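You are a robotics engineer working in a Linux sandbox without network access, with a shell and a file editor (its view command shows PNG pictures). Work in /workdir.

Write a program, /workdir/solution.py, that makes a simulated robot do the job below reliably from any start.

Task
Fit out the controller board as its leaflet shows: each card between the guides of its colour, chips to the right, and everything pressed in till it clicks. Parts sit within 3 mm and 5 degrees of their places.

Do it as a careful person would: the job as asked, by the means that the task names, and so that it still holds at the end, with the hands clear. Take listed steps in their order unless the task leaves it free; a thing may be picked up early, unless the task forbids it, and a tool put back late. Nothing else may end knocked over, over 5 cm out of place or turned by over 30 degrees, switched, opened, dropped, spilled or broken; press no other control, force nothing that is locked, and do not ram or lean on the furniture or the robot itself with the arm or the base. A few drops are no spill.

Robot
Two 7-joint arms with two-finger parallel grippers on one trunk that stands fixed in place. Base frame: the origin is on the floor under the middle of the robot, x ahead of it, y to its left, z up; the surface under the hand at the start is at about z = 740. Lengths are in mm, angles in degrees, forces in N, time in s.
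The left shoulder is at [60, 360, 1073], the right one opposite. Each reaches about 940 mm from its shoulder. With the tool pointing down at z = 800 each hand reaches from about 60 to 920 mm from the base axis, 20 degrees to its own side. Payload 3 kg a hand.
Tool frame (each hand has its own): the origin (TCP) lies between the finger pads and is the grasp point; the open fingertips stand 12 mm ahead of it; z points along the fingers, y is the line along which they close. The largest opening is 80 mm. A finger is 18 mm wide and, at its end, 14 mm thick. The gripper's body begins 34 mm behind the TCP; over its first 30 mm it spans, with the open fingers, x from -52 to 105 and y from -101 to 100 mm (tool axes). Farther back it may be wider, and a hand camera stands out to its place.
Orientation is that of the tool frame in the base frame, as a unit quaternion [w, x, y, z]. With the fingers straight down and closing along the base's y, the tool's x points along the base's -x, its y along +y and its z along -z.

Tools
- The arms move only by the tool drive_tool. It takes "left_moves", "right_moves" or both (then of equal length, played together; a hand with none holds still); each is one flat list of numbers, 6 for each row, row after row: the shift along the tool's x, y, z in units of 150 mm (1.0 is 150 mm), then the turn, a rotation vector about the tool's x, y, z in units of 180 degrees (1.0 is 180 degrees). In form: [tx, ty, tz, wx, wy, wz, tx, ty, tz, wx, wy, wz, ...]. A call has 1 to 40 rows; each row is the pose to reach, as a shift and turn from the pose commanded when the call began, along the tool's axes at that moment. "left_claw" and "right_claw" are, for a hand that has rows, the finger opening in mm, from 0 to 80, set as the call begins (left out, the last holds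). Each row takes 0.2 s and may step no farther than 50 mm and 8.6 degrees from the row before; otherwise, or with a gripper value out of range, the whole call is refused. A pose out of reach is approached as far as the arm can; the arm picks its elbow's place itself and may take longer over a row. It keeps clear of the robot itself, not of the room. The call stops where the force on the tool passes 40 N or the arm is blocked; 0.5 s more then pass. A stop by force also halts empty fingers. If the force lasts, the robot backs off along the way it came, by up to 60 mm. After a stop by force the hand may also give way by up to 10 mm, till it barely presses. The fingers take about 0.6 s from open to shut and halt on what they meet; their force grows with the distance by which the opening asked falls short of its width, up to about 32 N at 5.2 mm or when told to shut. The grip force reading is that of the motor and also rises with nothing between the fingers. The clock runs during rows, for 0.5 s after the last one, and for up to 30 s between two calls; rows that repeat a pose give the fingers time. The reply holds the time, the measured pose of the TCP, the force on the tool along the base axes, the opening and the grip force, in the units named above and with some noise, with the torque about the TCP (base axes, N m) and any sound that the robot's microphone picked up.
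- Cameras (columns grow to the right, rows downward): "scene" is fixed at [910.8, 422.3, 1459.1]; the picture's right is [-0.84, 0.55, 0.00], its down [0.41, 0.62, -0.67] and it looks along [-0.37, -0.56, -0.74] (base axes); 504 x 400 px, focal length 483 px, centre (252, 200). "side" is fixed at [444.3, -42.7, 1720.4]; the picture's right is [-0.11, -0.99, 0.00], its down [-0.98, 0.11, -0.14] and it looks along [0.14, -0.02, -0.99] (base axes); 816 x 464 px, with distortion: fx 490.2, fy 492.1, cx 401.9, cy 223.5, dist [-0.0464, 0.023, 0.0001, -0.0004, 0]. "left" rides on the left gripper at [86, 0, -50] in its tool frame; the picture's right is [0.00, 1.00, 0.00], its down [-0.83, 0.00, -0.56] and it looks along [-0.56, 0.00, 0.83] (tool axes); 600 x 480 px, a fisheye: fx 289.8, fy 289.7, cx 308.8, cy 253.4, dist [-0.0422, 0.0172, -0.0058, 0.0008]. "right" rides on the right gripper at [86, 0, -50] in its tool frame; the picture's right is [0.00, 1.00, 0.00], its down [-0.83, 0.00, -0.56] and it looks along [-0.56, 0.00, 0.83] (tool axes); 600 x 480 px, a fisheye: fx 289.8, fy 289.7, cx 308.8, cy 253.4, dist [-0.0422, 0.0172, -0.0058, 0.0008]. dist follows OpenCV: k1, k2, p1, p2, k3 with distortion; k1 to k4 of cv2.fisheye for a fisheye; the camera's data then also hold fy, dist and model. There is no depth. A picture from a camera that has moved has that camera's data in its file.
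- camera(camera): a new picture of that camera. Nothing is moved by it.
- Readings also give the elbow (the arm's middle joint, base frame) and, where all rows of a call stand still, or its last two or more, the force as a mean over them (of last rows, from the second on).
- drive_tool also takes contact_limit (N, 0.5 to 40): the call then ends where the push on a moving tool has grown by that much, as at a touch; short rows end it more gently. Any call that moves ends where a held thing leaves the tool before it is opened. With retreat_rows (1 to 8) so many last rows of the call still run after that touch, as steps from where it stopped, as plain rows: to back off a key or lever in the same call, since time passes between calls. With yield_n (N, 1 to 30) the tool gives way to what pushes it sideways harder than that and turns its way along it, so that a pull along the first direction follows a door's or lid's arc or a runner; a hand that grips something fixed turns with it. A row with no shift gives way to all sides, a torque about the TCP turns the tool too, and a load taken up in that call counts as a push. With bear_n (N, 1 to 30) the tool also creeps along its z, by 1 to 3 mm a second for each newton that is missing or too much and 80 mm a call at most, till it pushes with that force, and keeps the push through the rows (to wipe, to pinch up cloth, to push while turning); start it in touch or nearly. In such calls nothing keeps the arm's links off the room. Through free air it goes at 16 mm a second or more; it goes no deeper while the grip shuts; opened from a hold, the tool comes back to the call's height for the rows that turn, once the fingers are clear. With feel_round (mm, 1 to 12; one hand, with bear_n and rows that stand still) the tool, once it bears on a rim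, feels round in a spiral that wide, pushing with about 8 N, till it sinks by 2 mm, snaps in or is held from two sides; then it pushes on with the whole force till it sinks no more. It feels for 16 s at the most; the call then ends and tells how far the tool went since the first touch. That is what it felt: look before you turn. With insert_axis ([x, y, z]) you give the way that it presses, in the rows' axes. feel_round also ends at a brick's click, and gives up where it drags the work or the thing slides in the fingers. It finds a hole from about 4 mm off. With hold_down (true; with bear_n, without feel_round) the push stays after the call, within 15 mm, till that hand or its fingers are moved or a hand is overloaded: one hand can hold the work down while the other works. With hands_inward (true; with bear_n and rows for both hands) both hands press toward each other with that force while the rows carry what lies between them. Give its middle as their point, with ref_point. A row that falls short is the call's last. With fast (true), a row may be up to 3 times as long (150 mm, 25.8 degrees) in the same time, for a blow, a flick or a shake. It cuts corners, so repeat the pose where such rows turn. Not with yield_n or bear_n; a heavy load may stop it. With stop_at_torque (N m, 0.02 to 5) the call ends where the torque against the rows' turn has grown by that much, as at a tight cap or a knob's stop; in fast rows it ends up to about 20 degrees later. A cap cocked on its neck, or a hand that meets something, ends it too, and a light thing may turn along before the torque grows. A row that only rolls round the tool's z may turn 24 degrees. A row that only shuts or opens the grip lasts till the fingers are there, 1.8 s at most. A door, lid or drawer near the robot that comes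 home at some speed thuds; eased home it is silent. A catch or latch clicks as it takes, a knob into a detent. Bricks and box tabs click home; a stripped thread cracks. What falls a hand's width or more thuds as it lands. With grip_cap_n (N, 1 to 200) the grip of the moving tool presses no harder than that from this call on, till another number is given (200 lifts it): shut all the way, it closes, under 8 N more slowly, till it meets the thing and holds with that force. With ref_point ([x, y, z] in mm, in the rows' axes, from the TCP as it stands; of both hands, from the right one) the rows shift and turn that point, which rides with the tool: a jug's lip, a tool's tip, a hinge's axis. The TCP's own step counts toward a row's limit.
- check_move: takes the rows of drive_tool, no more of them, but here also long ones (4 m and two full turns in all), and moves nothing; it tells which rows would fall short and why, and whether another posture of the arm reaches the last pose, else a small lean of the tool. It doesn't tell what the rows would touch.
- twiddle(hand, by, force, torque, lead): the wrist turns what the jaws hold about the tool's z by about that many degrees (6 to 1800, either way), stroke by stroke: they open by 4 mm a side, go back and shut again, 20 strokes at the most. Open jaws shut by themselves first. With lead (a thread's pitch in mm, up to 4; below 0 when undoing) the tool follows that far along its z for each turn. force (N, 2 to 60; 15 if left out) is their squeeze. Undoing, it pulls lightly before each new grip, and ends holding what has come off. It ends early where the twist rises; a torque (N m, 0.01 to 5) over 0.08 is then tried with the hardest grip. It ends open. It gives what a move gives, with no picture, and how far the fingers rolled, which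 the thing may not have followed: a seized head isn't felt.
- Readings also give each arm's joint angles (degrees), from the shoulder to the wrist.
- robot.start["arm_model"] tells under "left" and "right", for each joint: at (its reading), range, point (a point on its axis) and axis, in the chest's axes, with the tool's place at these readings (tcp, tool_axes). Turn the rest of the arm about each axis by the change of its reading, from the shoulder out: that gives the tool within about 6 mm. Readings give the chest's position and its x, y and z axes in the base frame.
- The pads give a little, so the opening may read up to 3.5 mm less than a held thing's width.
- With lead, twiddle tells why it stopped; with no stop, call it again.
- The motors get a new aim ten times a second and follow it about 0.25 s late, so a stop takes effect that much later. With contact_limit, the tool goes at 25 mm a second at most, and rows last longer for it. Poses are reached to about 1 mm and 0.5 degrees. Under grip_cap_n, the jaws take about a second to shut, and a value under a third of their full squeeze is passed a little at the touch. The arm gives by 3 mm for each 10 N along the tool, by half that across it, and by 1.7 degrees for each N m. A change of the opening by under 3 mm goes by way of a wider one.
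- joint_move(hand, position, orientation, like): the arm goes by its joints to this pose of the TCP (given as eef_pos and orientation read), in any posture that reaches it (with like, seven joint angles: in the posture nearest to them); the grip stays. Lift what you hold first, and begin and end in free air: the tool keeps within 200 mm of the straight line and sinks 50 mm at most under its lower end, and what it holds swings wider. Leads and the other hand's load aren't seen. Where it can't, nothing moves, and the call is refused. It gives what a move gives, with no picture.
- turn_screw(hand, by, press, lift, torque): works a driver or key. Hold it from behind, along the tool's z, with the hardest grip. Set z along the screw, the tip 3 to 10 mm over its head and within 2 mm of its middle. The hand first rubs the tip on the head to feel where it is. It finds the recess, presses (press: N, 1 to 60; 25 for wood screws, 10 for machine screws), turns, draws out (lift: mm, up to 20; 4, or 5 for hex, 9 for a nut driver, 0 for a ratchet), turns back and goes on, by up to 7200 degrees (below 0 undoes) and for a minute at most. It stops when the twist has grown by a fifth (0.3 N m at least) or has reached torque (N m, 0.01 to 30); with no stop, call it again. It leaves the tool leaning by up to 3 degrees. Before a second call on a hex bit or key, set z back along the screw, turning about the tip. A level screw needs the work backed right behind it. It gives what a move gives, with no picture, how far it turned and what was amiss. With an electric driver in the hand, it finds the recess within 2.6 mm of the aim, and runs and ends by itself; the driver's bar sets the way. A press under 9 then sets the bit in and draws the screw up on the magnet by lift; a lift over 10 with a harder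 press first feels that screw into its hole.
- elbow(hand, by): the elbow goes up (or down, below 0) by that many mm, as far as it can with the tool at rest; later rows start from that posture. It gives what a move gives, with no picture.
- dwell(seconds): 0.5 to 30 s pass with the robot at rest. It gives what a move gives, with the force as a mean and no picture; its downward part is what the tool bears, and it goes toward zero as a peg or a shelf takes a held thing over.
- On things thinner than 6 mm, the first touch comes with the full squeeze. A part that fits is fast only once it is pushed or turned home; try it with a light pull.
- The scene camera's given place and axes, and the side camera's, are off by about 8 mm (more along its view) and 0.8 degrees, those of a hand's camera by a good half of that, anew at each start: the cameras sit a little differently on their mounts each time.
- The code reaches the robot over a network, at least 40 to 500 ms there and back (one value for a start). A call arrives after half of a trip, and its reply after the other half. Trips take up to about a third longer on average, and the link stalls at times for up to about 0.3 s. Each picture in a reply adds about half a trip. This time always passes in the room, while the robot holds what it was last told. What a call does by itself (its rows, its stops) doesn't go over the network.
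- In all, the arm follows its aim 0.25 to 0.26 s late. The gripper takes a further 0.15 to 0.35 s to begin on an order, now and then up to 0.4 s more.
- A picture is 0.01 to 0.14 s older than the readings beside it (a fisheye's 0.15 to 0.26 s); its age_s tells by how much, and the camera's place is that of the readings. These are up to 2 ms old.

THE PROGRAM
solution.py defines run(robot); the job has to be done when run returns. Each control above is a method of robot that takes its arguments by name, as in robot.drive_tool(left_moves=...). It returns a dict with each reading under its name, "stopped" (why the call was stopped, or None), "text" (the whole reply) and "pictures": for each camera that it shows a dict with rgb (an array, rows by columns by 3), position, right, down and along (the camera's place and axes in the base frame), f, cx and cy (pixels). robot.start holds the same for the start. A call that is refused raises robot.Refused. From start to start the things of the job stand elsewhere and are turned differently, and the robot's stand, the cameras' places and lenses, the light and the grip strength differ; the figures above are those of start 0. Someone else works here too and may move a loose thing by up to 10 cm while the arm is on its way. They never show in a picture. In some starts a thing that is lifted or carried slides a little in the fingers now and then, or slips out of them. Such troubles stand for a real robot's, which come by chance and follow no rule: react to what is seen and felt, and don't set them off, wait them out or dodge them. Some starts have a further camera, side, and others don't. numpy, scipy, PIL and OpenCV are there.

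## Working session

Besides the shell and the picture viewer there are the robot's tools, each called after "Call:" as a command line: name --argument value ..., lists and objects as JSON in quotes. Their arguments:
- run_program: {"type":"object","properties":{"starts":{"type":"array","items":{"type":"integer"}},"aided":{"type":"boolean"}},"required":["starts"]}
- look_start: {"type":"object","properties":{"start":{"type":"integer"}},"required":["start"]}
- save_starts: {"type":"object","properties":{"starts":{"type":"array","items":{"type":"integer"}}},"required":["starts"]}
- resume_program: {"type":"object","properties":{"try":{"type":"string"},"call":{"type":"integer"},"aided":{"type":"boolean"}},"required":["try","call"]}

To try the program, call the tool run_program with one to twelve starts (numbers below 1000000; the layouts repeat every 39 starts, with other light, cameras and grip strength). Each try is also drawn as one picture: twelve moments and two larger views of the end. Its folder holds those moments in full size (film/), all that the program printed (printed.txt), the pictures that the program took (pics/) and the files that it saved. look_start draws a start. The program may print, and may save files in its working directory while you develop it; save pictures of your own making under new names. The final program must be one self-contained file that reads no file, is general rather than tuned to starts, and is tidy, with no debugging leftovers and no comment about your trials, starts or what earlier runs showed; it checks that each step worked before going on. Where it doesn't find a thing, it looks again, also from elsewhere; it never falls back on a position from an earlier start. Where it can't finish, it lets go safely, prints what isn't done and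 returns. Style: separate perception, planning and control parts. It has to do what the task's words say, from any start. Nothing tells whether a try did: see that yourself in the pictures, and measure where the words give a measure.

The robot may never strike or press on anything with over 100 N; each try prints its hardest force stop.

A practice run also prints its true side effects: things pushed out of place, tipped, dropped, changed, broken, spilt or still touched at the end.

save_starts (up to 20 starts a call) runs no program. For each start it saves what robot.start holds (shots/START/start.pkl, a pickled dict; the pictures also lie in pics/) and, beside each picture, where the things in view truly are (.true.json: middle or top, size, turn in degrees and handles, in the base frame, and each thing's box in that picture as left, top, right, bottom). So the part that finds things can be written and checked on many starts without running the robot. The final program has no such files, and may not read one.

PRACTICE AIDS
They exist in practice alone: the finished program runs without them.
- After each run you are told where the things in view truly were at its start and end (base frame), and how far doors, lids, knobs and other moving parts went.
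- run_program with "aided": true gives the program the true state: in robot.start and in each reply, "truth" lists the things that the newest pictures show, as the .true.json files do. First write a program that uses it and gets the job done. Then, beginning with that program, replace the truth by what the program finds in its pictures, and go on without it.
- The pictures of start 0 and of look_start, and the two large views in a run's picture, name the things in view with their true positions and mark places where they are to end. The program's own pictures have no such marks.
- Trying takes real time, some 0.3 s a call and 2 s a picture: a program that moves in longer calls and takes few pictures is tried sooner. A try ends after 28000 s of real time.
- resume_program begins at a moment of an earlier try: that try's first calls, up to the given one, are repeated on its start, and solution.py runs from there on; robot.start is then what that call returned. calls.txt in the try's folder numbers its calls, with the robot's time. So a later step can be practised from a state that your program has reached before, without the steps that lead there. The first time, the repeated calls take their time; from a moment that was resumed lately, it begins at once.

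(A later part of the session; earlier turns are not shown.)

View /workdir/v/a.png

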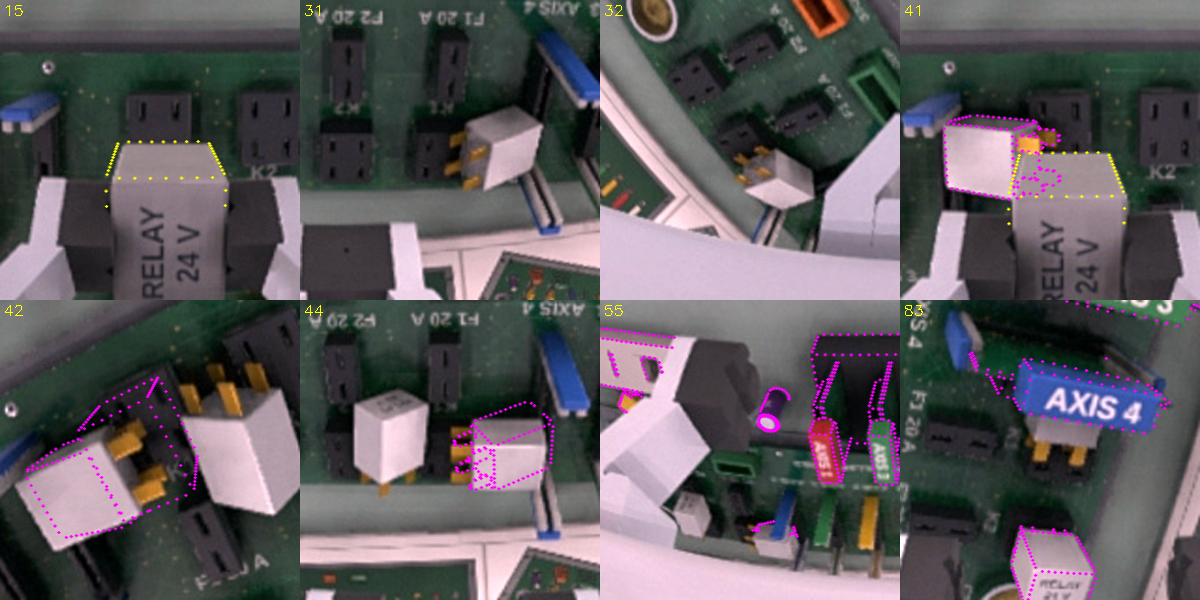

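```bash
cd /workdir; wc -l src/*.py; cat src/a_base.py src/b_shapes.py
```

```text
    87 src/a_base.py
   279 src/b_shapes.py
   126 src/c_view.py
    76 src/d_edges.py
   145 src/e_search.py
    82 src/f_calibrate.py
   237 src/g_scene.py
   263 src/k_motion.py
   239 src/l_plan.py
    88 src/p_arm.py
   250 src/q_job.py
   167 src/r_run.py
  2039 total
"""Fit out the controller board as its leaflet shows.

Lengths are in mm and angles in degrees; a pose is a 4 x 4 matrix in the base frame.
The file has four parts: the shapes of things, perception, planning and control.
"""
import itertools
import re
from dataclasses import dataclass
from functools import cached_property, lru_cache

import cv2
import numpy as np
from scipy.ndimage import gaussian_filter
from scipy.spatial import ConvexHull
from scipy.spatial.transform import Rotation

EX, EY, EZ = np.eye(3)
HANDS = ("right", "left")


def turn(vector):
    """The rotation matrices of rotation vectors."""
    vector = np.array(vector, float)
    flat = Rotation.from_rotvec(vector.reshape(-1, 3), degrees=True).as_matrix()
    return flat.reshape(vector.shape + (3,))


def turn_vector(matrix):
    """The rotation vectors of rotation matrices."""
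    m = np.asarray(matrix)[..., :3, :3]
    return Rotation.from_matrix(m.reshape(-1, 3, 3)).as_rotvec(degrees=True).reshape(m.shape[:-1])


def frame(position=(0, 0, 0), rotation=np.eye(3)):
    position, rotation = np.asarray(position, float), np.asarray(rotation, float)
    pose = np.zeros(np.broadcast_shapes(position.shape[:-1], rotation.shape[:-2]) + (4, 4))
    pose[..., :3, :3], pose[..., :3, 3], pose[..., 3, 3] = rotation, position, 1
    return pose


def yawed(position, yaw):
    return frame(position, turn(np.multiply.outer(yaw, EZ)))


def shifted(pose, shift):
    return frame(pose[..., :3, 3] + shift, pose[..., :3, :3])


def nudged(pose, change):
    """The pose after a shift and a turn along its own axes."""
    change = np.asarray(change, float)
    return pose @ frame(change[..., :3], turn(change[..., 3:]))


def difference(pose, other):
    """The shift and turn that nudge pose into other."""
    step = inverse(pose) @ other
    return np.concatenate([step[..., :3, 3], turn_vector(step)], -1)


def inverse(pose):
    back = np.swapaxes(pose[..., :3, :3], -1, -2)
    return frame(-(back @ pose[..., :3, 3:])[..., 0], back)


def carry(pose, points):
    """Points given in the pose's frame, expressed in the frame outside it."""
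    if np.ndim(points) == 1:
        return pose[..., :3, :3] @ np.asarray(points, float) + pose[..., :3, 3]
    return points @ np.swapaxes(pose[..., :3, :3], -1, -2) + pose[..., None, :3, 3]


def unit(vector):
    return vector / (np.linalg.norm(vector, axis=-1, keepdims=True) + 1e-12)


def grid(*axes):
    return np.stack(np.meshgrid(*axes, indexing="ij"), -1).reshape(-1, len(axes)).astype(float)


def spread(low, high, step):
    return np.linspace(low, high, int(np.ceil(abs(high - low) / step)) + 1)


def read_pose(reply, hand):
    w, x, y, z = reply[f"{hand}_orientation"]
    return frame(reply[f"{hand}_eef_pos"], Rotation.from_quat([x, y, z, w]).as_matrix())
# ======================================================================================
# Shapes: the things of the job and the hand, built of boxes and upright cylinders
# ======================================================================================

TABLE = 740.0

# Each material's red, green and blue as multiples of the table's, and how much darker and brighter it may look.
COLOURS = {
    "table": (1.04, 1.04, 1.04, 0.30, 0.15), "circuit": (0.44, 0.60, 0.52, 0.50, 0.20),
    "black": (0.42, 0.38, 0.42, 0.90, 0.25), "white": (1.52, 1.34, 1.42, 0.40, 0.25),
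    "yellow": (1.69, 1.19, 0.39, 0.45, 0.20), "orange": (1.50, 0.69, 0.33, 0.45, 0.20),
    "red": (1.25, 0.37, 0.38, 0.45, 0.20), "green": (0.49, 0.84, 0.58, 0.45, 0.20),
    "blue": (0.37, 0.56, 1.08, 0.35, 0.20), "purple": (0.59, 0.33, 0.75, 0.40, 0.25),
    "navy": (0.25, 0.29, 0.48, 0.35, 0.20), "brass": (0.72, 0.56, 0.36, 0.40, 0.35),
}
MATERIALS = (*COLOURS, "unknown")
GROUND, CIRCUIT, UNKNOWN = map(MATERIALS.index, ("table", "circuit", "unknown"))
# A material, another that it is easily taken for, and how much that one counts for it.
LOOKALIKES = (("circuit", "green", 0.7), ("green", "circuit", 0.3), ("blue", "navy", 0.7), ("navy", "blue", 0.5),
              ("white", "black", 0.3), ("yellow", "brass", 0.5), ("brass", "yellow", 0.7))


@dataclass
class Solids:
    pose: np.ndarray
    half: np.ndarray
    round: np.ndarray
    material: np.ndarray

    def at(self, pose):
        return Solids(pose @ self.pose, self.half, self.round, self.material)

    def cast(self, origin, rays):
        """For rays from one point: how far the first solid is, and its material (-1 for none)."""
        offset = self.pose[:, :3, 3] - origin
        clear = (offset ** 2).sum(1) - (self.half ** 2).sum(1)
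        ray, solid = np.nonzero(rays @ offset.T > np.where(clear > 0, np.sqrt(np.abs(clear)), -np.inf))
        start = -np.einsum("si,sij->sj", offset, self.pose[:, :3, :3])
        way = np.einsum("ni,nij->nj", rays[ray], self.pose[solid, :3, :3])
        reach = pierce(start[solid], way, self.half[solid], self.round[solid])
        hits = np.flatnonzero(np.isfinite(reach))
        hits = hits[np.argsort(-reach[hits])]
        distance, material = np.full(len(rays), np.inf), np.full(len(rays), -1)
        distance[ray[hits]], material[ray[hits]] = reach[hits], self.material[solid[hits]]
        return distance, material

    def contains(self, point):
        return (np.abs(carry(inverse(self.pose), point)) < self.half).all(1).any()

    def lattice(self, step, inset=0.0, skin=False):
        """Points that fill the solids or cover their skin, and each point's material."""
        points, materials = [], []
        for pose, half, is_round, material in zip(self.pose, self.half, self.round, self.material):
            half = np.maximum(half - inset, 0)
            local = grid(*(spread(-h, h, step) for h in half))
            if skin:
                local = local[(np.abs(local) >= half - 1e-6).any(1)]
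            if is_round:
                local[:, :2] = unit(local[:, :2]) * np.abs(local[:, :2]).max(1, keepdims=True)
            points.append(carry(pose, local))
            materials.append(np.full(len(local), material))
        return np.vstack(points), np.concatenate(materials)

    def surface(self, count):
        """About so many points spread evenly over the faces: place, normal times area, and material."""
        areas = 4 * self.half.prod(1, keepdims=True) / self.half * np.where(self.round, np.pi / 4, 1)[:, None]
        ends = np.cumsum(np.repeat(areas, 2))
        face = np.searchsorted(ends, (np.arange(count) + 0.5) / count * ends[-1])
        solid, normals = face // 6, np.eye(3)[face // 2 % 3] * (face % 2 * 2 - 1)[:, None]
        local = np.where(normals, normals, np.outer(np.arange(count), [0.8192, 0.6710, 0.5497]) % 1 * 2 - 1)
        rounded = self.round[solid]
        local[rounded, :2] = unit(local[rounded, :2]) * np.abs(local[rounded, :2]).max(1, keepdims=True)
        normals = np.where((rounded & (normals[:, 2] == 0))[:, None], local * [1, 1, 0], normals)
        points, normals = np.einsum("nij,knj->kni", self.pose[solid, :3, :3], [local * self.half[solid], normals])
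        return points + self.pose[solid, :3, 3], normals * ends[-1] / count, self.material[solid]

    def outline(self, step):
        """Points on the edges: place, direction, the normals of both faces, material and smoothness."""
        rows = []
        for pose, half, is_round, material in zip(self.pose, self.half, self.round, self.material):
            local = []
            if is_round:
                for angle in range(0, 360, 15):
                    out, before, after = turn(np.outer([angle, angle - 7.5, angle + 7.5], EZ)) @ EX
                    local += [(out * half + up * half, np.cross(EZ, out), out, up, 0) for up in (EZ, -EZ)]
                    local += [(out * half + z * EZ, EZ, before, after, 1) for z in stations(half[2], step)]
            else:
                for i, a, b in itertools.product(range(3), (-1, 1), (-1, 1)):
                    along, first, second = np.roll(np.eye(3), -i, 0) * [[1], [a], [b]]
                    local += [((first + second) * half + s * along, along, first, second, 0)
                              for s in stations(half[i], step)]
            rows += [[*carry(pose, point), *(np.array(ways) @ pose[:3, :3].T).ravel(), material, smooth]
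                     for point, *ways, smooth in local]
        return np.array(rows)


def stations(half, step):
    """Places along an edge, short of its corners."""
    if half < 2:
        return []
    count = int(np.ceil((2 * half - 2) / step))
    return (np.arange(count) + 0.5) / count * (2 * half - 2) - half + 1


def pierce(start, way, half, is_round):
    """How far rays go before they enter a box or cylinder, all in that solid's own frame."""
    way = np.where(np.abs(way) < 1e-9, 1e-9, way)
    middle, span = -start / way, half / np.abs(way)
    enter, leave = (middle - span).max(-1), (middle + span).min(-1)
    square = (way[..., :2] ** 2).sum(-1)
    middle = -(start * way)[..., :2].sum(-1) / square
    room = half[..., 0] ** 2 - ((start + middle[..., None] * way)[..., :2] ** 2).sum(-1)
    span = np.sign(room) * np.sqrt(np.abs(room) / square)
    enter = np.where(is_round, np.maximum(enter, middle - span), enter)
    leave = np.where(is_round, np.minimum(leave, middle + span), leave)
    return np.where((enter < leave) & (enter > 0), enter, np.inf)


def box(material, size, heights, at=(0, 0), is_round=False):
    return Solids(frame([[*at, np.mean(heights)]]), np.array([[*size, heights[1] - heights[0]]]) / 2,
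                  np.array([is_round]), np.array([MATERIALS.index(material)]))


def cylinder(material, radius, heights, at=(0, 0)):
    return box(material, (2 * radius, 2 * radius), heights, at, True)


def hole(size, height, at, is_round=False, material="black"):
    """An opening in a face at this height, as the eye sees it."""
    return box(material, size, (height - 0.1, height + 0.1), at, is_round)


def rim(material, size, width, height):
    """A flat frame, so wide, around a rectangle."""
    (x, y), heights = size, (height - 1, height)
    return [box(material, (width, y), heights, (side * (x + width) / 2, 0)) for side in (-1, 1)] + [
        box(material, (x, width), heights, (0, side * (y + width) / 2)) for side in (-1, 1)]


def join(groups):
    return Solids(*(np.concatenate(values) for values in zip(*(vars(group).values() for group in groups))))


UPRIGHT, INVERTED = (0, 0, 0), (180, 0, 0)
ON_FACE, ON_END = (90, 0, 0), (0, 90, 0)
WAYS = unit(np.array([way for way in grid(*[range(-2, 3)] * 3) if np.abs(way).max() == 2]))


class Shape:
    """A rigid thing. Its frame lies under its middle, with z upward and x along its longer side.

    The first solid is the one to grip. A turn about z by 360 / turns leaves the shape as it is.
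    """

    def __init__(self, solids, turns=1, rests=(UPRIGHT,), entry=0.0, step=3.0):
        self.solids, self.turns, self.entry = join(solids), turns, entry
        self.body, self.half = self.solids.pose[0, :3, 3], self.solids.half[0]
        self.colour = self.solids.material[0]
        self.edges = self.solids.outline(step)
        self.edges = self.edges[self.edges[:, 12] != UNKNOWN]
        self.skin = self.solids.lattice(max(step, 4), skin=True)[0]
        hull = ConvexHull(self.skin)
        self.corners, self.shadow = self.skin[hull.vertices], hull.area / 4
        self.height = round(self.skin[:, 2].max())
        self.rests = frame(rotation=turn(rests))
        self.spins = yawed((0, 0, 0), np.arange(turns) * 360 / turns)

    @cached_property
    def patches(self):
        """Bits of the skin: place, normal times area, material, and from which of the WAYS each is seen."""
        points, normals, materials = self.solids.surface(600)
        seen = np.transpose([self.solids.cast(eye, unit(points - eye))[0] > np.linalg.norm(points - eye, axis=1) - 0.05
                             for eye in WAYS * 2000])
        kept = np.flatnonzero(seen.any(1))
        kept = kept[np.linspace(0, len(kept) - 1, 240).astype(int)]
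        unhidden = seen[kept] | (normals[kept] @ WAYS.T < 0)
        return points[kept], normals[kept] * seen.any(1).sum() / 240, materials[kept], unhidden.T

    def clearance(self, poses):
        """How high the lowest point is above the table."""
        return (poses[..., 2, :3] @ self.corners.T).min(-1) + poses[..., 2, 3] - TABLE

    def resting(self, rest, place, yaw):
        """The pose on the table, with the body over the place."""
        pose = yawed((*place, TABLE), yaw) @ rest @ frame(-self.body)
        return shifted(pose, -np.multiply.outer(self.clearance(pose), EZ))


def card_shape(colour):
    """On its back, a card leans on its tab; on its face it lies on its heat sink, if it has one."""
    solids = [box(colour, (44, 13), (69, 84)), box("circuit", (70, 1.6), (8, 70)),
              box("brass", (36, 1.6), (0, 8), (-8.5, 0))]
    if colour == "white":
        solids += [box("black", (30, 3), (28, 58), (0, -2.3))]
    else:
        solids += [box("black", (32, 9), (28, 60), (-8, -5.3)), box("unknown", (8, 9), (35, 55), (18, -5.3))]
    return Shape(solids, 1, (86.2 * EX if colour == "white" else ON_FACE, -85.5 * EX), entry=44, step=4)


def plug_shape(colour, length, loop):
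    return Shape([box(colour, (length, 14), (11, 28)), box(colour, (length - 3.5, 9.5), (0, 11)),
                  box("black", (loop, 3), (35, 38))]
                 + [box("black", (3, 3), (28, 35), (side * (loop - 3) / 2, 0)) for side in (-1, 1)],
                 2, (UPRIGHT, ON_FACE, ON_END), entry=10)


def can_shape(colour, radius, height):
    return Shape([cylinder(colour, radius, (0, height)), hole((1.7 * radius,) * 2, height, (0, 0), True, "white")],
                 24, (UPRIGHT, ON_FACE, INVERTED), entry=10)


CARD_COLOURS = ("white", "red", "yellow", "green", "blue")
SHAPES = {f"{colour} card": card_shape(colour) for colour in CARD_COLOURS}
SHAPES.update({
    "relay": Shape([box("white", (28, 21), (11, 44))]
                   + [box("brass", (6, 1), (0, 11), at) for at in grid((-8.5, 8.5), (-7, 7))],
                   2, (UPRIGHT, ON_FACE, ON_END, INVERTED), entry=10.5),
    "memory cell": can_shape("purple", 8.5, 34),
    "capacitor": can_shape("navy", 15, 46),
    "fuse": Shape([box("yellow", (29, 9), (10, 30))]
                  + [box("white", (8, 1.2), (0, 10), (x, 0)) for x in (-8.5, 8.5)],
                  2, (ON_FACE, ON_END, INVERTED), entry=10.5),
    "orange plug": plug_shape("orange", 21, 11),
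    "green plug": plug_shape("green", 33, 25),
})

CARD_SLOTS = [(18, 145 - 36 * i) for i in range(5)]
RELAY_SOCKETS, FUSE_SOCKETS = [(43, -48), (43, -95)], [(-6, -48), (-6, -95)]
CELL_SOCKET, CAPACITOR_SOCKET, ORANGE_SOCKET, GREEN_SOCKET = (-25, -143), (40, -143), (-55, -98), (-55, -40)

# The leaflet's steps: what goes in, and its pose on the board when it has clicked home.
STEPS = [(f"{colour} card", frame((*at, 15))) for colour, at in zip(CARD_COLOURS, CARD_SLOTS)]
STEPS += [("relay", frame((*at, 15))) for at in RELAY_SOCKETS]
STEPS += [("memory cell", frame((*CELL_SOCKET, 13))), ("capacitor", frame((*CAPACITOR_SOCKET, 13)))]
STEPS += [("fuse", frame((*at, 15))) for at in FUSE_SOCKETS]
STEPS += [("orange plug", yawed((*ORANGE_SOCKET, 15), 90)), ("green plug", yawed((*GREEN_SOCKET, 15), 90))]


def board_shape():
    solids = [box("circuit", (150, 340), (9, 12)), box("black", (164, 364), (0, 4))]
    for colour, (x, y) in zip(CARD_COLOURS, CARD_SLOTS):
        solids += [box("black", (61, 9), (12, 24), (x, y))]
        solids += [box(colour, (4.5, 11), (12, 66), (x + dx, y)) for dx in (-38, 38)]
        solids += [box("white", (4, 4), (12, 66), at) for at in grid((-33.7, 33.7), (-3.5, 3.5)) + (x, y)]
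    for at in RELAY_SOCKETS:
        solids += [box("black", (31, 25.5), (12, 25.4), at)]
    for at in FUSE_SOCKETS:
        solids += [box("black", (32, 13.5), (12, 25.4), at)]
    solids += [cylinder("black", 11.5, (12, 23), CELL_SOCKET), cylinder("white", 18.5, (12, 23), CAPACITOR_SOCKET),
               hole((30.6, 30.6), 23, CAPACITOR_SOCKET, True, "brass"),
               box("orange", (18, 26.5), (12, 25), ORANGE_SOCKET), hole((11, 19), 25, ORANGE_SOCKET),
               box("green", (18, 38), (12, 25), GREEN_SOCKET), hole((11, 31), 25, GREEN_SOCKET)]
    return Shape(solids, step=6)


BLOCK_POCKETS, BLOCK_SLOTS = (58.75, 11.75), (-28.6, -62.7)
STAND_SLOTS, SLOT_FLOOR, CARD_LEAN = range(-72, 73, 36), 5, frame(rotation=turn(3 * EX))
LEAFLET_LEAN = frame(rotation=turn(27 * EY))
SHAPES.update({
    "board": board_shape(),
    "board's rim": Shape(rim("circuit", (110, 300), 20, 12) + rim("table", (168, 368), 12, 1), step=6),
    "block": Shape([box("white", (50, 157.4), (0, 15))] + [hole((25, 17), 15, (0, y)) for y in BLOCK_POCKETS]
                   + [hole((26.4, 2.6), 15, (0, y)) for y in BLOCK_SLOTS], step=5),
    "stand": Shape([box("black", (82, 180), (0, 27))], 2, step=6),
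    "leaflet": Shape([box("unknown", (140, 420), (0, 297), (70, 0)).at(LEAFLET_LEAN)], step=30),
    "leaflet's foot": Shape([box("white", (1, 420), (0, 24)).at(LEAFLET_LEAN), box("table", (14, 420), (0, 1), (-7, 0))]
                            + [box("table", (50, 50), (0, 1), (30, y)) for y in (-235, 235)], step=6),
})


def hand_solids(opening):
    """The two fingers, and the rest of the hand, in the tool frame."""
    fingers = [box("unknown", (18, thick), heights, (0, side * (opening + thick) / 2)) for side in (-1, 1)
               for thick, heights in ((14, (-3, 12)), (16, (-7, -3)), (18.5, (-11, -7)), (21.5, (-16, -11)),
                                      (25, (-34, -16)))]
    rest = [box("unknown", (44, 204), (-55, -34)), box("unknown", (64, 206), (-100, -55)),
            box("unknown", (26, 34), (-85, -46), (-40, 0)), box("unknown", (20, 32), (-85, -50), (88, 0)),
            box("unknown", (82, 32), (-95, -62), (71, 0)), cylinder("unknown", 50, (-150, -100))]
    return join(fingers), join(rest)
```

```bash
cd /workdir; cat src/q_job.py src/r_run.py
```

```text
# Views as (x, y, distance, yaw, pitch): wide ones in front of the robot, the others from a place of interest.
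WIDE_VIEWS = {"right": ((520, -270, 330, 0, 20), (780, -320, 330, 0, 10)),
              "left": ((520, 120, 330, 0, 20), (760, 200, 330, 0, 15))}
CLOSE_VIEWS = {"right": ((-10, -100, 200, -70, 15), (0, -100, 250, 0, 5), (-150, -110, 260, 60, 25),
                         (0, -100, 200, 100, 20), (10, -80, 190, 170, 34)),
               "left": ((0, 70, 210, 70, 15), (0, 70, 250, 0, 5), (-150, 90, 260, -60, 25),
                        (0, 70, 210, -100, 20), (10, 70, 200, -170, 34))}
LOCAL_VIEWS = ((0, 0, 250, -75, 20), (0, 0, 280, 0, 10), (0, 0, 250, 75, 20), (0, 0, 230, 150, 30))
CHECK_VIEWS = ((0, -90, 190, -70, 0), (0, -90, 200, 0, -10), (10, 70, 250, 0, -5))
# How much higher than need be a part is lined up, as it may have slid down in the fingers.
LEEWAY = 12
PARKED = {"right": frame((400, -390, 1040), DOWN), "left": frame((400, 450, 1040), DOWN)}


class Explorer:
    """Moves the hands through free air, and looks with their cameras."""

    def __init__(self, robot):
        self.scene = Scene(robot.start)
        self.hands = {name: Hand(robot, name) for name in HANDS}

    def router(self, hand):
        load = carry(inverse(hand.grip), hand.part.shape.skin) if hand.part else np.zeros((0, 3))
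        return Router(hand.kinematics, Terrain(self.scene.solids()), hand.opening, load)

    def go(self, hand, poses):
        """Take the hand to the first of the poses that it can get to; tells whether there was one."""
        router = self.router(hand)
        poses = poses[router.rise(poses) < 8]
        for joints, cost in zip(*router.postures(poses)):
            path = router.route(hand.joints, joints) if cost < np.inf and router.room(joints[None])[0] == 0 else None
            if path:
                hand.follow(path)
                return True
        return False

    def go_straight(self, hand, pose, tolerance=2):
        hand.follow(Router(hand.kinematics, None).straight(hand.joints, pose, tolerance))

    def hover(self, hand, pose):
        """Take the hand to a safe height right over a pose, in a posture from which it can go down."""
        router = self.router(hand)
        rise = max(router.rise(pose), 0)
        (low,), (cost,) = router.postures(pose[None], rise)
        high = router.follow(low, shifted(pose, rise * EZ)) if cost < np.inf else None
        hand.follow(None if high is None else router.route(hand.joints, high))

    def lift(self, hand):
        """Take the hand straight up to a safe height."""
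        pose, rise = hand.pose, self.router(hand).rise(hand.pose)
        if rise > 55:
            self.go_straight(hand, shifted(pose, 40 * EZ), tolerance=0.5)
        if rise > 12:
            self.go_straight(hand, shifted(pose, rise * EZ))

    def park(self, hand):
        there = np.linalg.norm(difference(hand.pose, PARKED[hand.name])) < 10
        if not there and not self.go(hand, shifted(PARKED[hand.name], np.outer((0, 40), EZ))):
            raise Setback(f"the {hand.name} arm cannot get out of the way")

    def take_turn(self, name):
        """The hand that is to work, once the other one is out of its way."""
        self.park(self.hands[HANDS[1 - HANDS.index(name)]])
        return self.hands[name]

    def view(self, hand):
        view = self.scene.view(hand.picture(), hand.name, hand.pose, hand.opening)
        if hand.part:
            view.hand.append(hand.part.shape.solids.at(hand.pose @ inverse(hand.grip)))
        return view

    def look(self, name, stations, origin=(0, 0)):
        """Views from the stations; a hand that holds a part looks past it."""
        hand = self.take_turn(name)
        sight = hand.mount @ frame(rotation=turn(20 * bool(hand.part) * EY))
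        return [self.view(hand) for x, y, *aim in stations
                if self.go(hand, viewpoints(sight, np.array([x + origin[0], y + origin[1], TABLE + 10]), *aim))]

    def survey(self):
        """Look all over the bench, and find the board and everything on and around it."""
        scene, first = self.scene, self.scene.leaflet.pose is None
        views = self.look("left", WIDE_VIEWS["left"]) + self.look("right", WIDE_VIEWS["right"])
        if first:
            scene.guess_board(scene.first_views + views)
        for name in HANDS:
            views += self.look(name, CLOSE_VIEWS[name], scene.board.pose[:2, 3])
        if first and not scene.measure_board(views):
            scene.first_views += views
            scene.board.pose = scene.leaflet.pose = None
            raise Setback("the board was not found")
        scene.seek(views)

    def find_lost(self, nearby):
        """Look for lost things everywhere; if nearby, first where they were last."""
        searched = []
        for thing in self.scene.lost() if nearby else []:
            place = thing.last_seen
            if thing.pose is None and place is not None and all(np.linalg.norm(place - p) > 100 for p in searched):
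                searched.append(place)
                self.scene.seek(self.look(HANDS[int(place[1] > 60)], LOCAL_VIEWS, place), nearby=True)
        if self.scene.lost():
            self.survey()


class Handler(Explorer):
    """Picks parts up, puts them down and presses them home."""

    def check_around(self, view, target):
        if not self.scene.review(view, target):
            raise Setback("something is no longer where it was")

    def pick(self, part, transfer):
        hand = self.take_turn(transfer.hand)
        hand.set_opening(transfer.opening)
        self.hover(hand, part.pose @ transfer.grip)
        self.check_around(self.view(hand), part)
        tool = part.pose @ transfer.grip
        approach = self.router(hand).approach(tool)
        self.go_straight(hand, shifted(tool, approach * EZ))
        if hand.grope(-approach, 4) and hand.height_over(tool) > 2:
            part.lose()
            raise Setback(f"the fingers met something beside the {part.kind}")
        hand.set_opening(0)
        hand.part, hand.first_down = part, -hand.pose[2, :3]
        hand.grip = nudged(transfer.grip, difference(tool, hand.pose) * [1, 0, 1, 0, 1, 0])
        hand.width = transfer.stop and width_at(part.shape, hand.grip)
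        part.pose, part.held, part.step = None, True, None
        if not (hand.knows_grip() if transfer.stop else hand.has_hold()):
            self.let_go(hand, transfer.opening).lose(tool[:3, 3])
            raise Setback(f"the fingers did not close on the {part.kind} as expected")
        self.draw_out(hand, transfer.opening)
        self.lift(hand)

    def draw_out(self, hand, opening):
        """Raise the part gently. One that leans in a slot is first stood upright, or it would jam there."""
        part, pose = hand.part, hand.pose @ inverse(hand.grip)
        holder = self.scene.holder_of(part.kind, pose)
        if holder:
            pivot = frame(carry(pose, (holder.shape.height - SLOT_FLOOR) / 2 * EZ))
            righting = np.append(np.zeros(3), np.degrees(np.cross(pose[:3, 2], EZ)))
            self.go_straight(hand, nudged(pivot, righting) @ inverse(pivot) @ hand.pose)
        start = hand.pose
        if hand.grope(28, 2.5):
            self.go_straight(hand, start)
            self.let_go(hand, opening).lose()
            raise Setback(f"the {part.kind} is caught on something")

    def let_go(self, hand, opening):
        """Open the fingers; returns the part, which is taken to stay where they held it."""
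        part = hand.part
        hand.set_opening(opening)
        part.pose, part.held = hand.pose @ inverse(hand.grip), False
        hand.part = hand.grip = None
        return part

    def has_slid(self, hand, view=None):
        """Allow for a slide of the held part; tells whether that calls for a new plan.

        A slide straight down does no harm, as parts are lowered by feel.
        """
        if not hand.has_hold():
            raise Setback(f"the {hand.part.kind} has left the fingers")
        shape, slide = hand.part.shape, np.zeros(3)
        if -hand.pose[2, :3] @ hand.first_down < 0.96:
            view = view or self.view(hand)
            slide = self.scene.slide(view, shape, hand.pose, hand.grip, hand.first_down)
            hand.grip = hand.grip @ frame(-slide)
        if view and self.scene.rules_out(view, shape, hand.pose @ inverse(hand.grip)):
            hand.width = None
        return np.linalg.norm(slide) > 3 or not hand.knows_grip()

    def place(self, hand, transfer):
        """Put the held part at its stop; tells whether it did, or has to be planned for anew."""
        stop, part = transfer.stop, hand.part
        target = transfer.target if stop.holder is None else inverse(stop.holder.pose) @ transfer.target
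        self.hover(hand, transfer.target @ hand.grip)
        view = self.view(hand)
        if self.has_slid(hand, view):
            return False
        self.check_around(view, stop.holder)
        target = target if stop.holder is None else stop.holder.pose @ target
        for width in (3, 4, 6):
            if not self.line_up(hand, shifted(target, (stop.depth + LEEWAY) * EZ)):
                self.lift(hand)
                return False
            if (self.push_home if stop.way == "home" else self.set_down)(hand, target, stop.depth, width):
                self.let_go(hand, transfer.release)
                part.pose = target
                self.lift(hand)
                return True
        hand.width = None
        raise Setback(f"the {part.kind} did not go in")

    def line_up(self, hand, pose):
        """Hold the part at a pose; tells whether it still sits in the fingers well enough for that."""
        self.go_straight(hand, pose @ hand.grip)
        if self.has_slid(hand):
            return False
        if np.linalg.norm(difference(hand.pose, pose @ hand.grip)) > 1:
            self.go_straight(hand, pose @ hand.grip)
        return True

    def push_home(self, hand, target, depth, width):
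        """Push the part into its socket; tells whether it clicked or sticks there, else it is drawn out again."""
        tool, clicks = target @ hand.grip, hand.clicks
        if hand.grope(-hand.height_over(tool) - 4, 3) and hand.clicks == clicks:
            hand.feel_in(22, width)
        hand.part.seated = hand.clicks > clicks and hand.height_over(tool) > -LEEWAY
        return hand.part.seated or hand.grope(depth + LEEWAY - hand.height_over(tool), 12)

    def set_down(self, hand, target, depth, width):
        """Lower the part gently onto the table or so deep into a hole; tells whether it stands there."""
        tool, clicks = target @ hand.grip, hand.clicks
        if not hand.grope(-hand.height_over(tool) - 7, 2.5, pace=1.8):
            return False
        stands = not depth or hand.height_over(tool) < depth - 2 or hand.feel_in(3, width)
        hand.part.seated = hand.clicks > clicks
        return stands or hand.part.seated or hand.grope(depth + LEEWAY - hand.height_over(tool), 12)

    def put_aside(self, hand, spots):
        """Set the held part down on bare table, however it sits in the fingers."""
        router, yaws = self.router(hand), turn(np.outer(np.arange(0, 360, 45), EZ))
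        poses = np.concatenate([frame((*spot, TABLE), yaws @ hand.pose[:3, :3]) for spot in spots])
        poses = shifted(poses, np.outer(router.rise(poses) - SAFE_HEIGHT + TABLE, EZ))
        tool = poses[router.postures(poses, 110)[1].argmin()]
        self.hover(hand, tool)
        self.go_straight(hand, shifted(tool, 50 * EZ))
        hand.grope(-70, 3)
        self.let_go(hand, hand.opening + 15).lose()
        self.lift(hand)

    def press(self, part, name, tool):
        """Push a part that stands in its socket home with the fingertips."""
        hand = self.take_turn(name)
        hand.set_opening(0)
        self.hover(hand, tool)
        self.check_around(self.view(hand), part)
        self.go_straight(hand, shifted(tool, 22 * EZ))
        clicks = hand.clicks
        touched = hand.grope(-26, 4) and hand.height_over(tool) < part.shape.entry
        for force in (20, 28):
            if touched and hand.clicks == clicks:
                hand.grope(-hand.height_over(tool) - 12, force)
        part.seated = touched and (hand.clicks > clicks or abs(hand.height_over(tool)) < 1.5)
        if part.seated:
            part.pose = self.scene.socket(part.step)
        self.lift(hand)
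        if not part.seated:
            part.lose()
            raise Setback(f"the {part.kind} did not click when pressed")
class Job(Handler):
    """Works through the leaflet's steps."""

    def __init__(self, robot):
        super().__init__(robot)
        self.arms = {name: hand.kinematics for name, hand in self.hands.items()}
        self.failures = []

    def part_in(self, step):
        return next((part for part in self.scene.parts if part.step == step), None)

    def undone(self):
        return [step for step in range(len(STEPS)) if not (self.part_in(step) and self.part_in(step).seated)]

    def busy_hand(self):
        return next((hand for hand in self.hands.values() if hand.part), None)

    def spots(self, terrain):
        return terrain.free_spots((max(self.scene.board.pose[0, 3] - 370, 380), -440), (740, 280))

    def shut_in(self):
        """The steps whose sockets no hand could get at once the parts before them are in."""
        scene, steps = self.scene, []
        solids = scene.solids(*scene.loose())
        for step, (kind, _) in enumerate(STEPS):
            stops = socket_stops(SHAPES[kind], scene.socket(step))
            if len(stops) > 1 and Planner(self.arms, solids, SHAPES[kind]).rate(stops).min() == np.inf:
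                steps.append(step)
            solids.append(SHAPES[kind].solids.at(scene.socket(step)))
        return steps

    def plan(self, part, goals=None):
        """The next transfer of a part toward its goals; with none, to any bare spot on the table."""
        hand = self.busy_hand()
        planner = Planner(self.arms, self.scene.solids(part), part.shape, self.failures,
                          hand and (hand.name, hand.grip))
        if goals is None:
            spots = self.spots(Terrain(self.scene.solids()))
            return planner.plan(part.pose, planner.table_stops(spots, part.shape.rests), [], [])
        holder, slots = self.scene.slots(part.kind)
        others = [other.place for other in self.scene.parts if other is not part and other.pose is not None]
        slots = [Stop("slot", holder.pose @ slot, holder.shape.height - SLOT_FLOOR, holder) for slot in slots
                 if all(np.linalg.norm(carry(holder.pose @ slot, part.shape.body) - place) > 22 for place in others)]
        return planner.plan(part.pose, goals, slots, self.spots(planner.terrain))

    def snatch(self, part, without=()):
        return Planner(self.arms, self.scene.solids(*without), part.shape, self.failures).snatch(part.pose)

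    def free_up(self, part, others):
        """The transfer that best brings a shut-in part into the open: its own, or that of a neighbour."""
        own = self.snatch(part)
        distances = {other: np.linalg.norm(other.place - part.place) for other in others if other is not part}
        near = [other for other in sorted(distances, key=distances.get) if distances[other] < 130]
        if near and (own is None or own.cost > 7):
            freed = self.snatch(part, near)
            for other in near if freed and (own is None or freed.cost < own.cost - 2) else []:
                transfer = self.plan(other) or (own is None and self.snatch(other))
                if transfer:
                    return other, transfer
        return part, own

    def next_transfer(self, kind, goals):
        """Which part to take and how: one of the kind toward its goals, or else it or a neighbour into the open."""
        free = [part for part in self.scene.parts if part.pose is not None and part.step is None]
        wanted = [part for part in free if part.kind == kind]
        plans = [(part, transfer) for part in wanted for transfer in [self.plan(part, goals)] if transfer]
        if plans:
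            return min(plans, key=lambda plan: plan[1].cost)
        for part in wanted:
            other, transfer = self.free_up(part, free)
            if transfer:
                return other, transfer
        for part in wanted:
            part.lose()
        raise Setback(f"there is no way to take a {kind} to its place")

    def advance(self, step, loosely):
        """Do the next thing that brings a step nearer to its end."""
        kind, socket, hand, part = STEPS[step][0], self.scene.socket(step), self.busy_hand(), self.part_in(step)
        goals = socket_stops(SHAPES[kind], socket)[loosely:]
        if hand:
            part = hand.part
            transfer = hand.knows_grip() and self.plan(part, goals if part.kind == kind else None)
        elif part:
            press = Planner(self.arms, self.scene.solids(part), part.shape, self.failures).press(socket)
            if press is None:
                raise Setback(f"no hand can press on the {kind}")
            self.failures.append(press)
            return self.press(part, *press)
        else:
            part, transfer = self.next_transfer(kind, goals)
            self.failures.append((transfer.hand, part.pose @ transfer.grip))
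            self.pick(part, transfer)
            self.failures.pop()
        hand = self.take_turn(self.busy_hand().name)
        if not (transfer and transfer.stop):
            return self.put_aside(hand, self.spots(Terrain(self.scene.solids())))
        self.failures.append((hand.name, transfer.target @ hand.grip))
        if self.place(hand, transfer) and transfer.stop.final:
            part.step = step
        self.failures.pop()

    def recover(self):
        """Get the hands up, and note what they have lost."""
        for hand in self.hands.values():
            if hand.part:
                hand.settle()
                if not hand.has_hold():
                    self.let_go(hand, 0).lose()
            self.lift(hand)

    def persist(self, done, action, tries=24):
        """Repeat an action until it has done its work, looking again after each setback."""
        self.failures = []
        for attempt in range(tries):
            try:
                self.recover()
                if self.scene.lost():
                    self.find_lost(nearby=attempt % 5 < 4)
                if done():
                    return
                action()
            except Setback as setback:
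                print(f"Trying again, as {setback}.")
        raise Setback("too many tries failed")

    def inspect(self):
        """Look at the board, and reopen the steps whose parts are missing or stand too high."""
        views = self.look("right", CHECK_VIEWS, self.scene.board.pose[:2, 3])
        for part, height in self.scene.heights(views).items():
            if np.isnan(height):
                part.lose()
            elif height > 3:
                part.pose, part.seated = shifted(part.pose, height * EZ), False

    def work(self):
        self.persist(lambda: self.scene.leaflet.pose is not None, self.survey, tries=3)
        for step in self.shut_in():
            self.persist(lambda: self.part_in(step), lambda: self.advance(step, loosely=True))
        for _ in range(2):
            for step in self.undone():
                self.persist(lambda: step not in self.undone(), lambda: self.advance(step, loosely=False))
            self.inspect()
            if not self.undone():
                return

    def withdraw(self):
        """Let go of what is held, and take the hands clear."""
        for hand in self.hands.values():
            try:
                self.recover()
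                if hand.part:
                    self.put_aside(hand, self.spots(Terrain(self.scene.solids())))
                self.park(hand)
            except Setback as setback:
                print(f"While withdrawing, {setback}.")


def run(robot):
    job = Job(robot)
    try:
        job.work()
    except Setback as setback:
        print(f"Giving up, as {setback}.")
    job.withdraw()
    left = [STEPS[step][0] for step in job.undone()]
    print(f"Not done: {', '.join(left)}." if left else "All parts have clicked home.")
```

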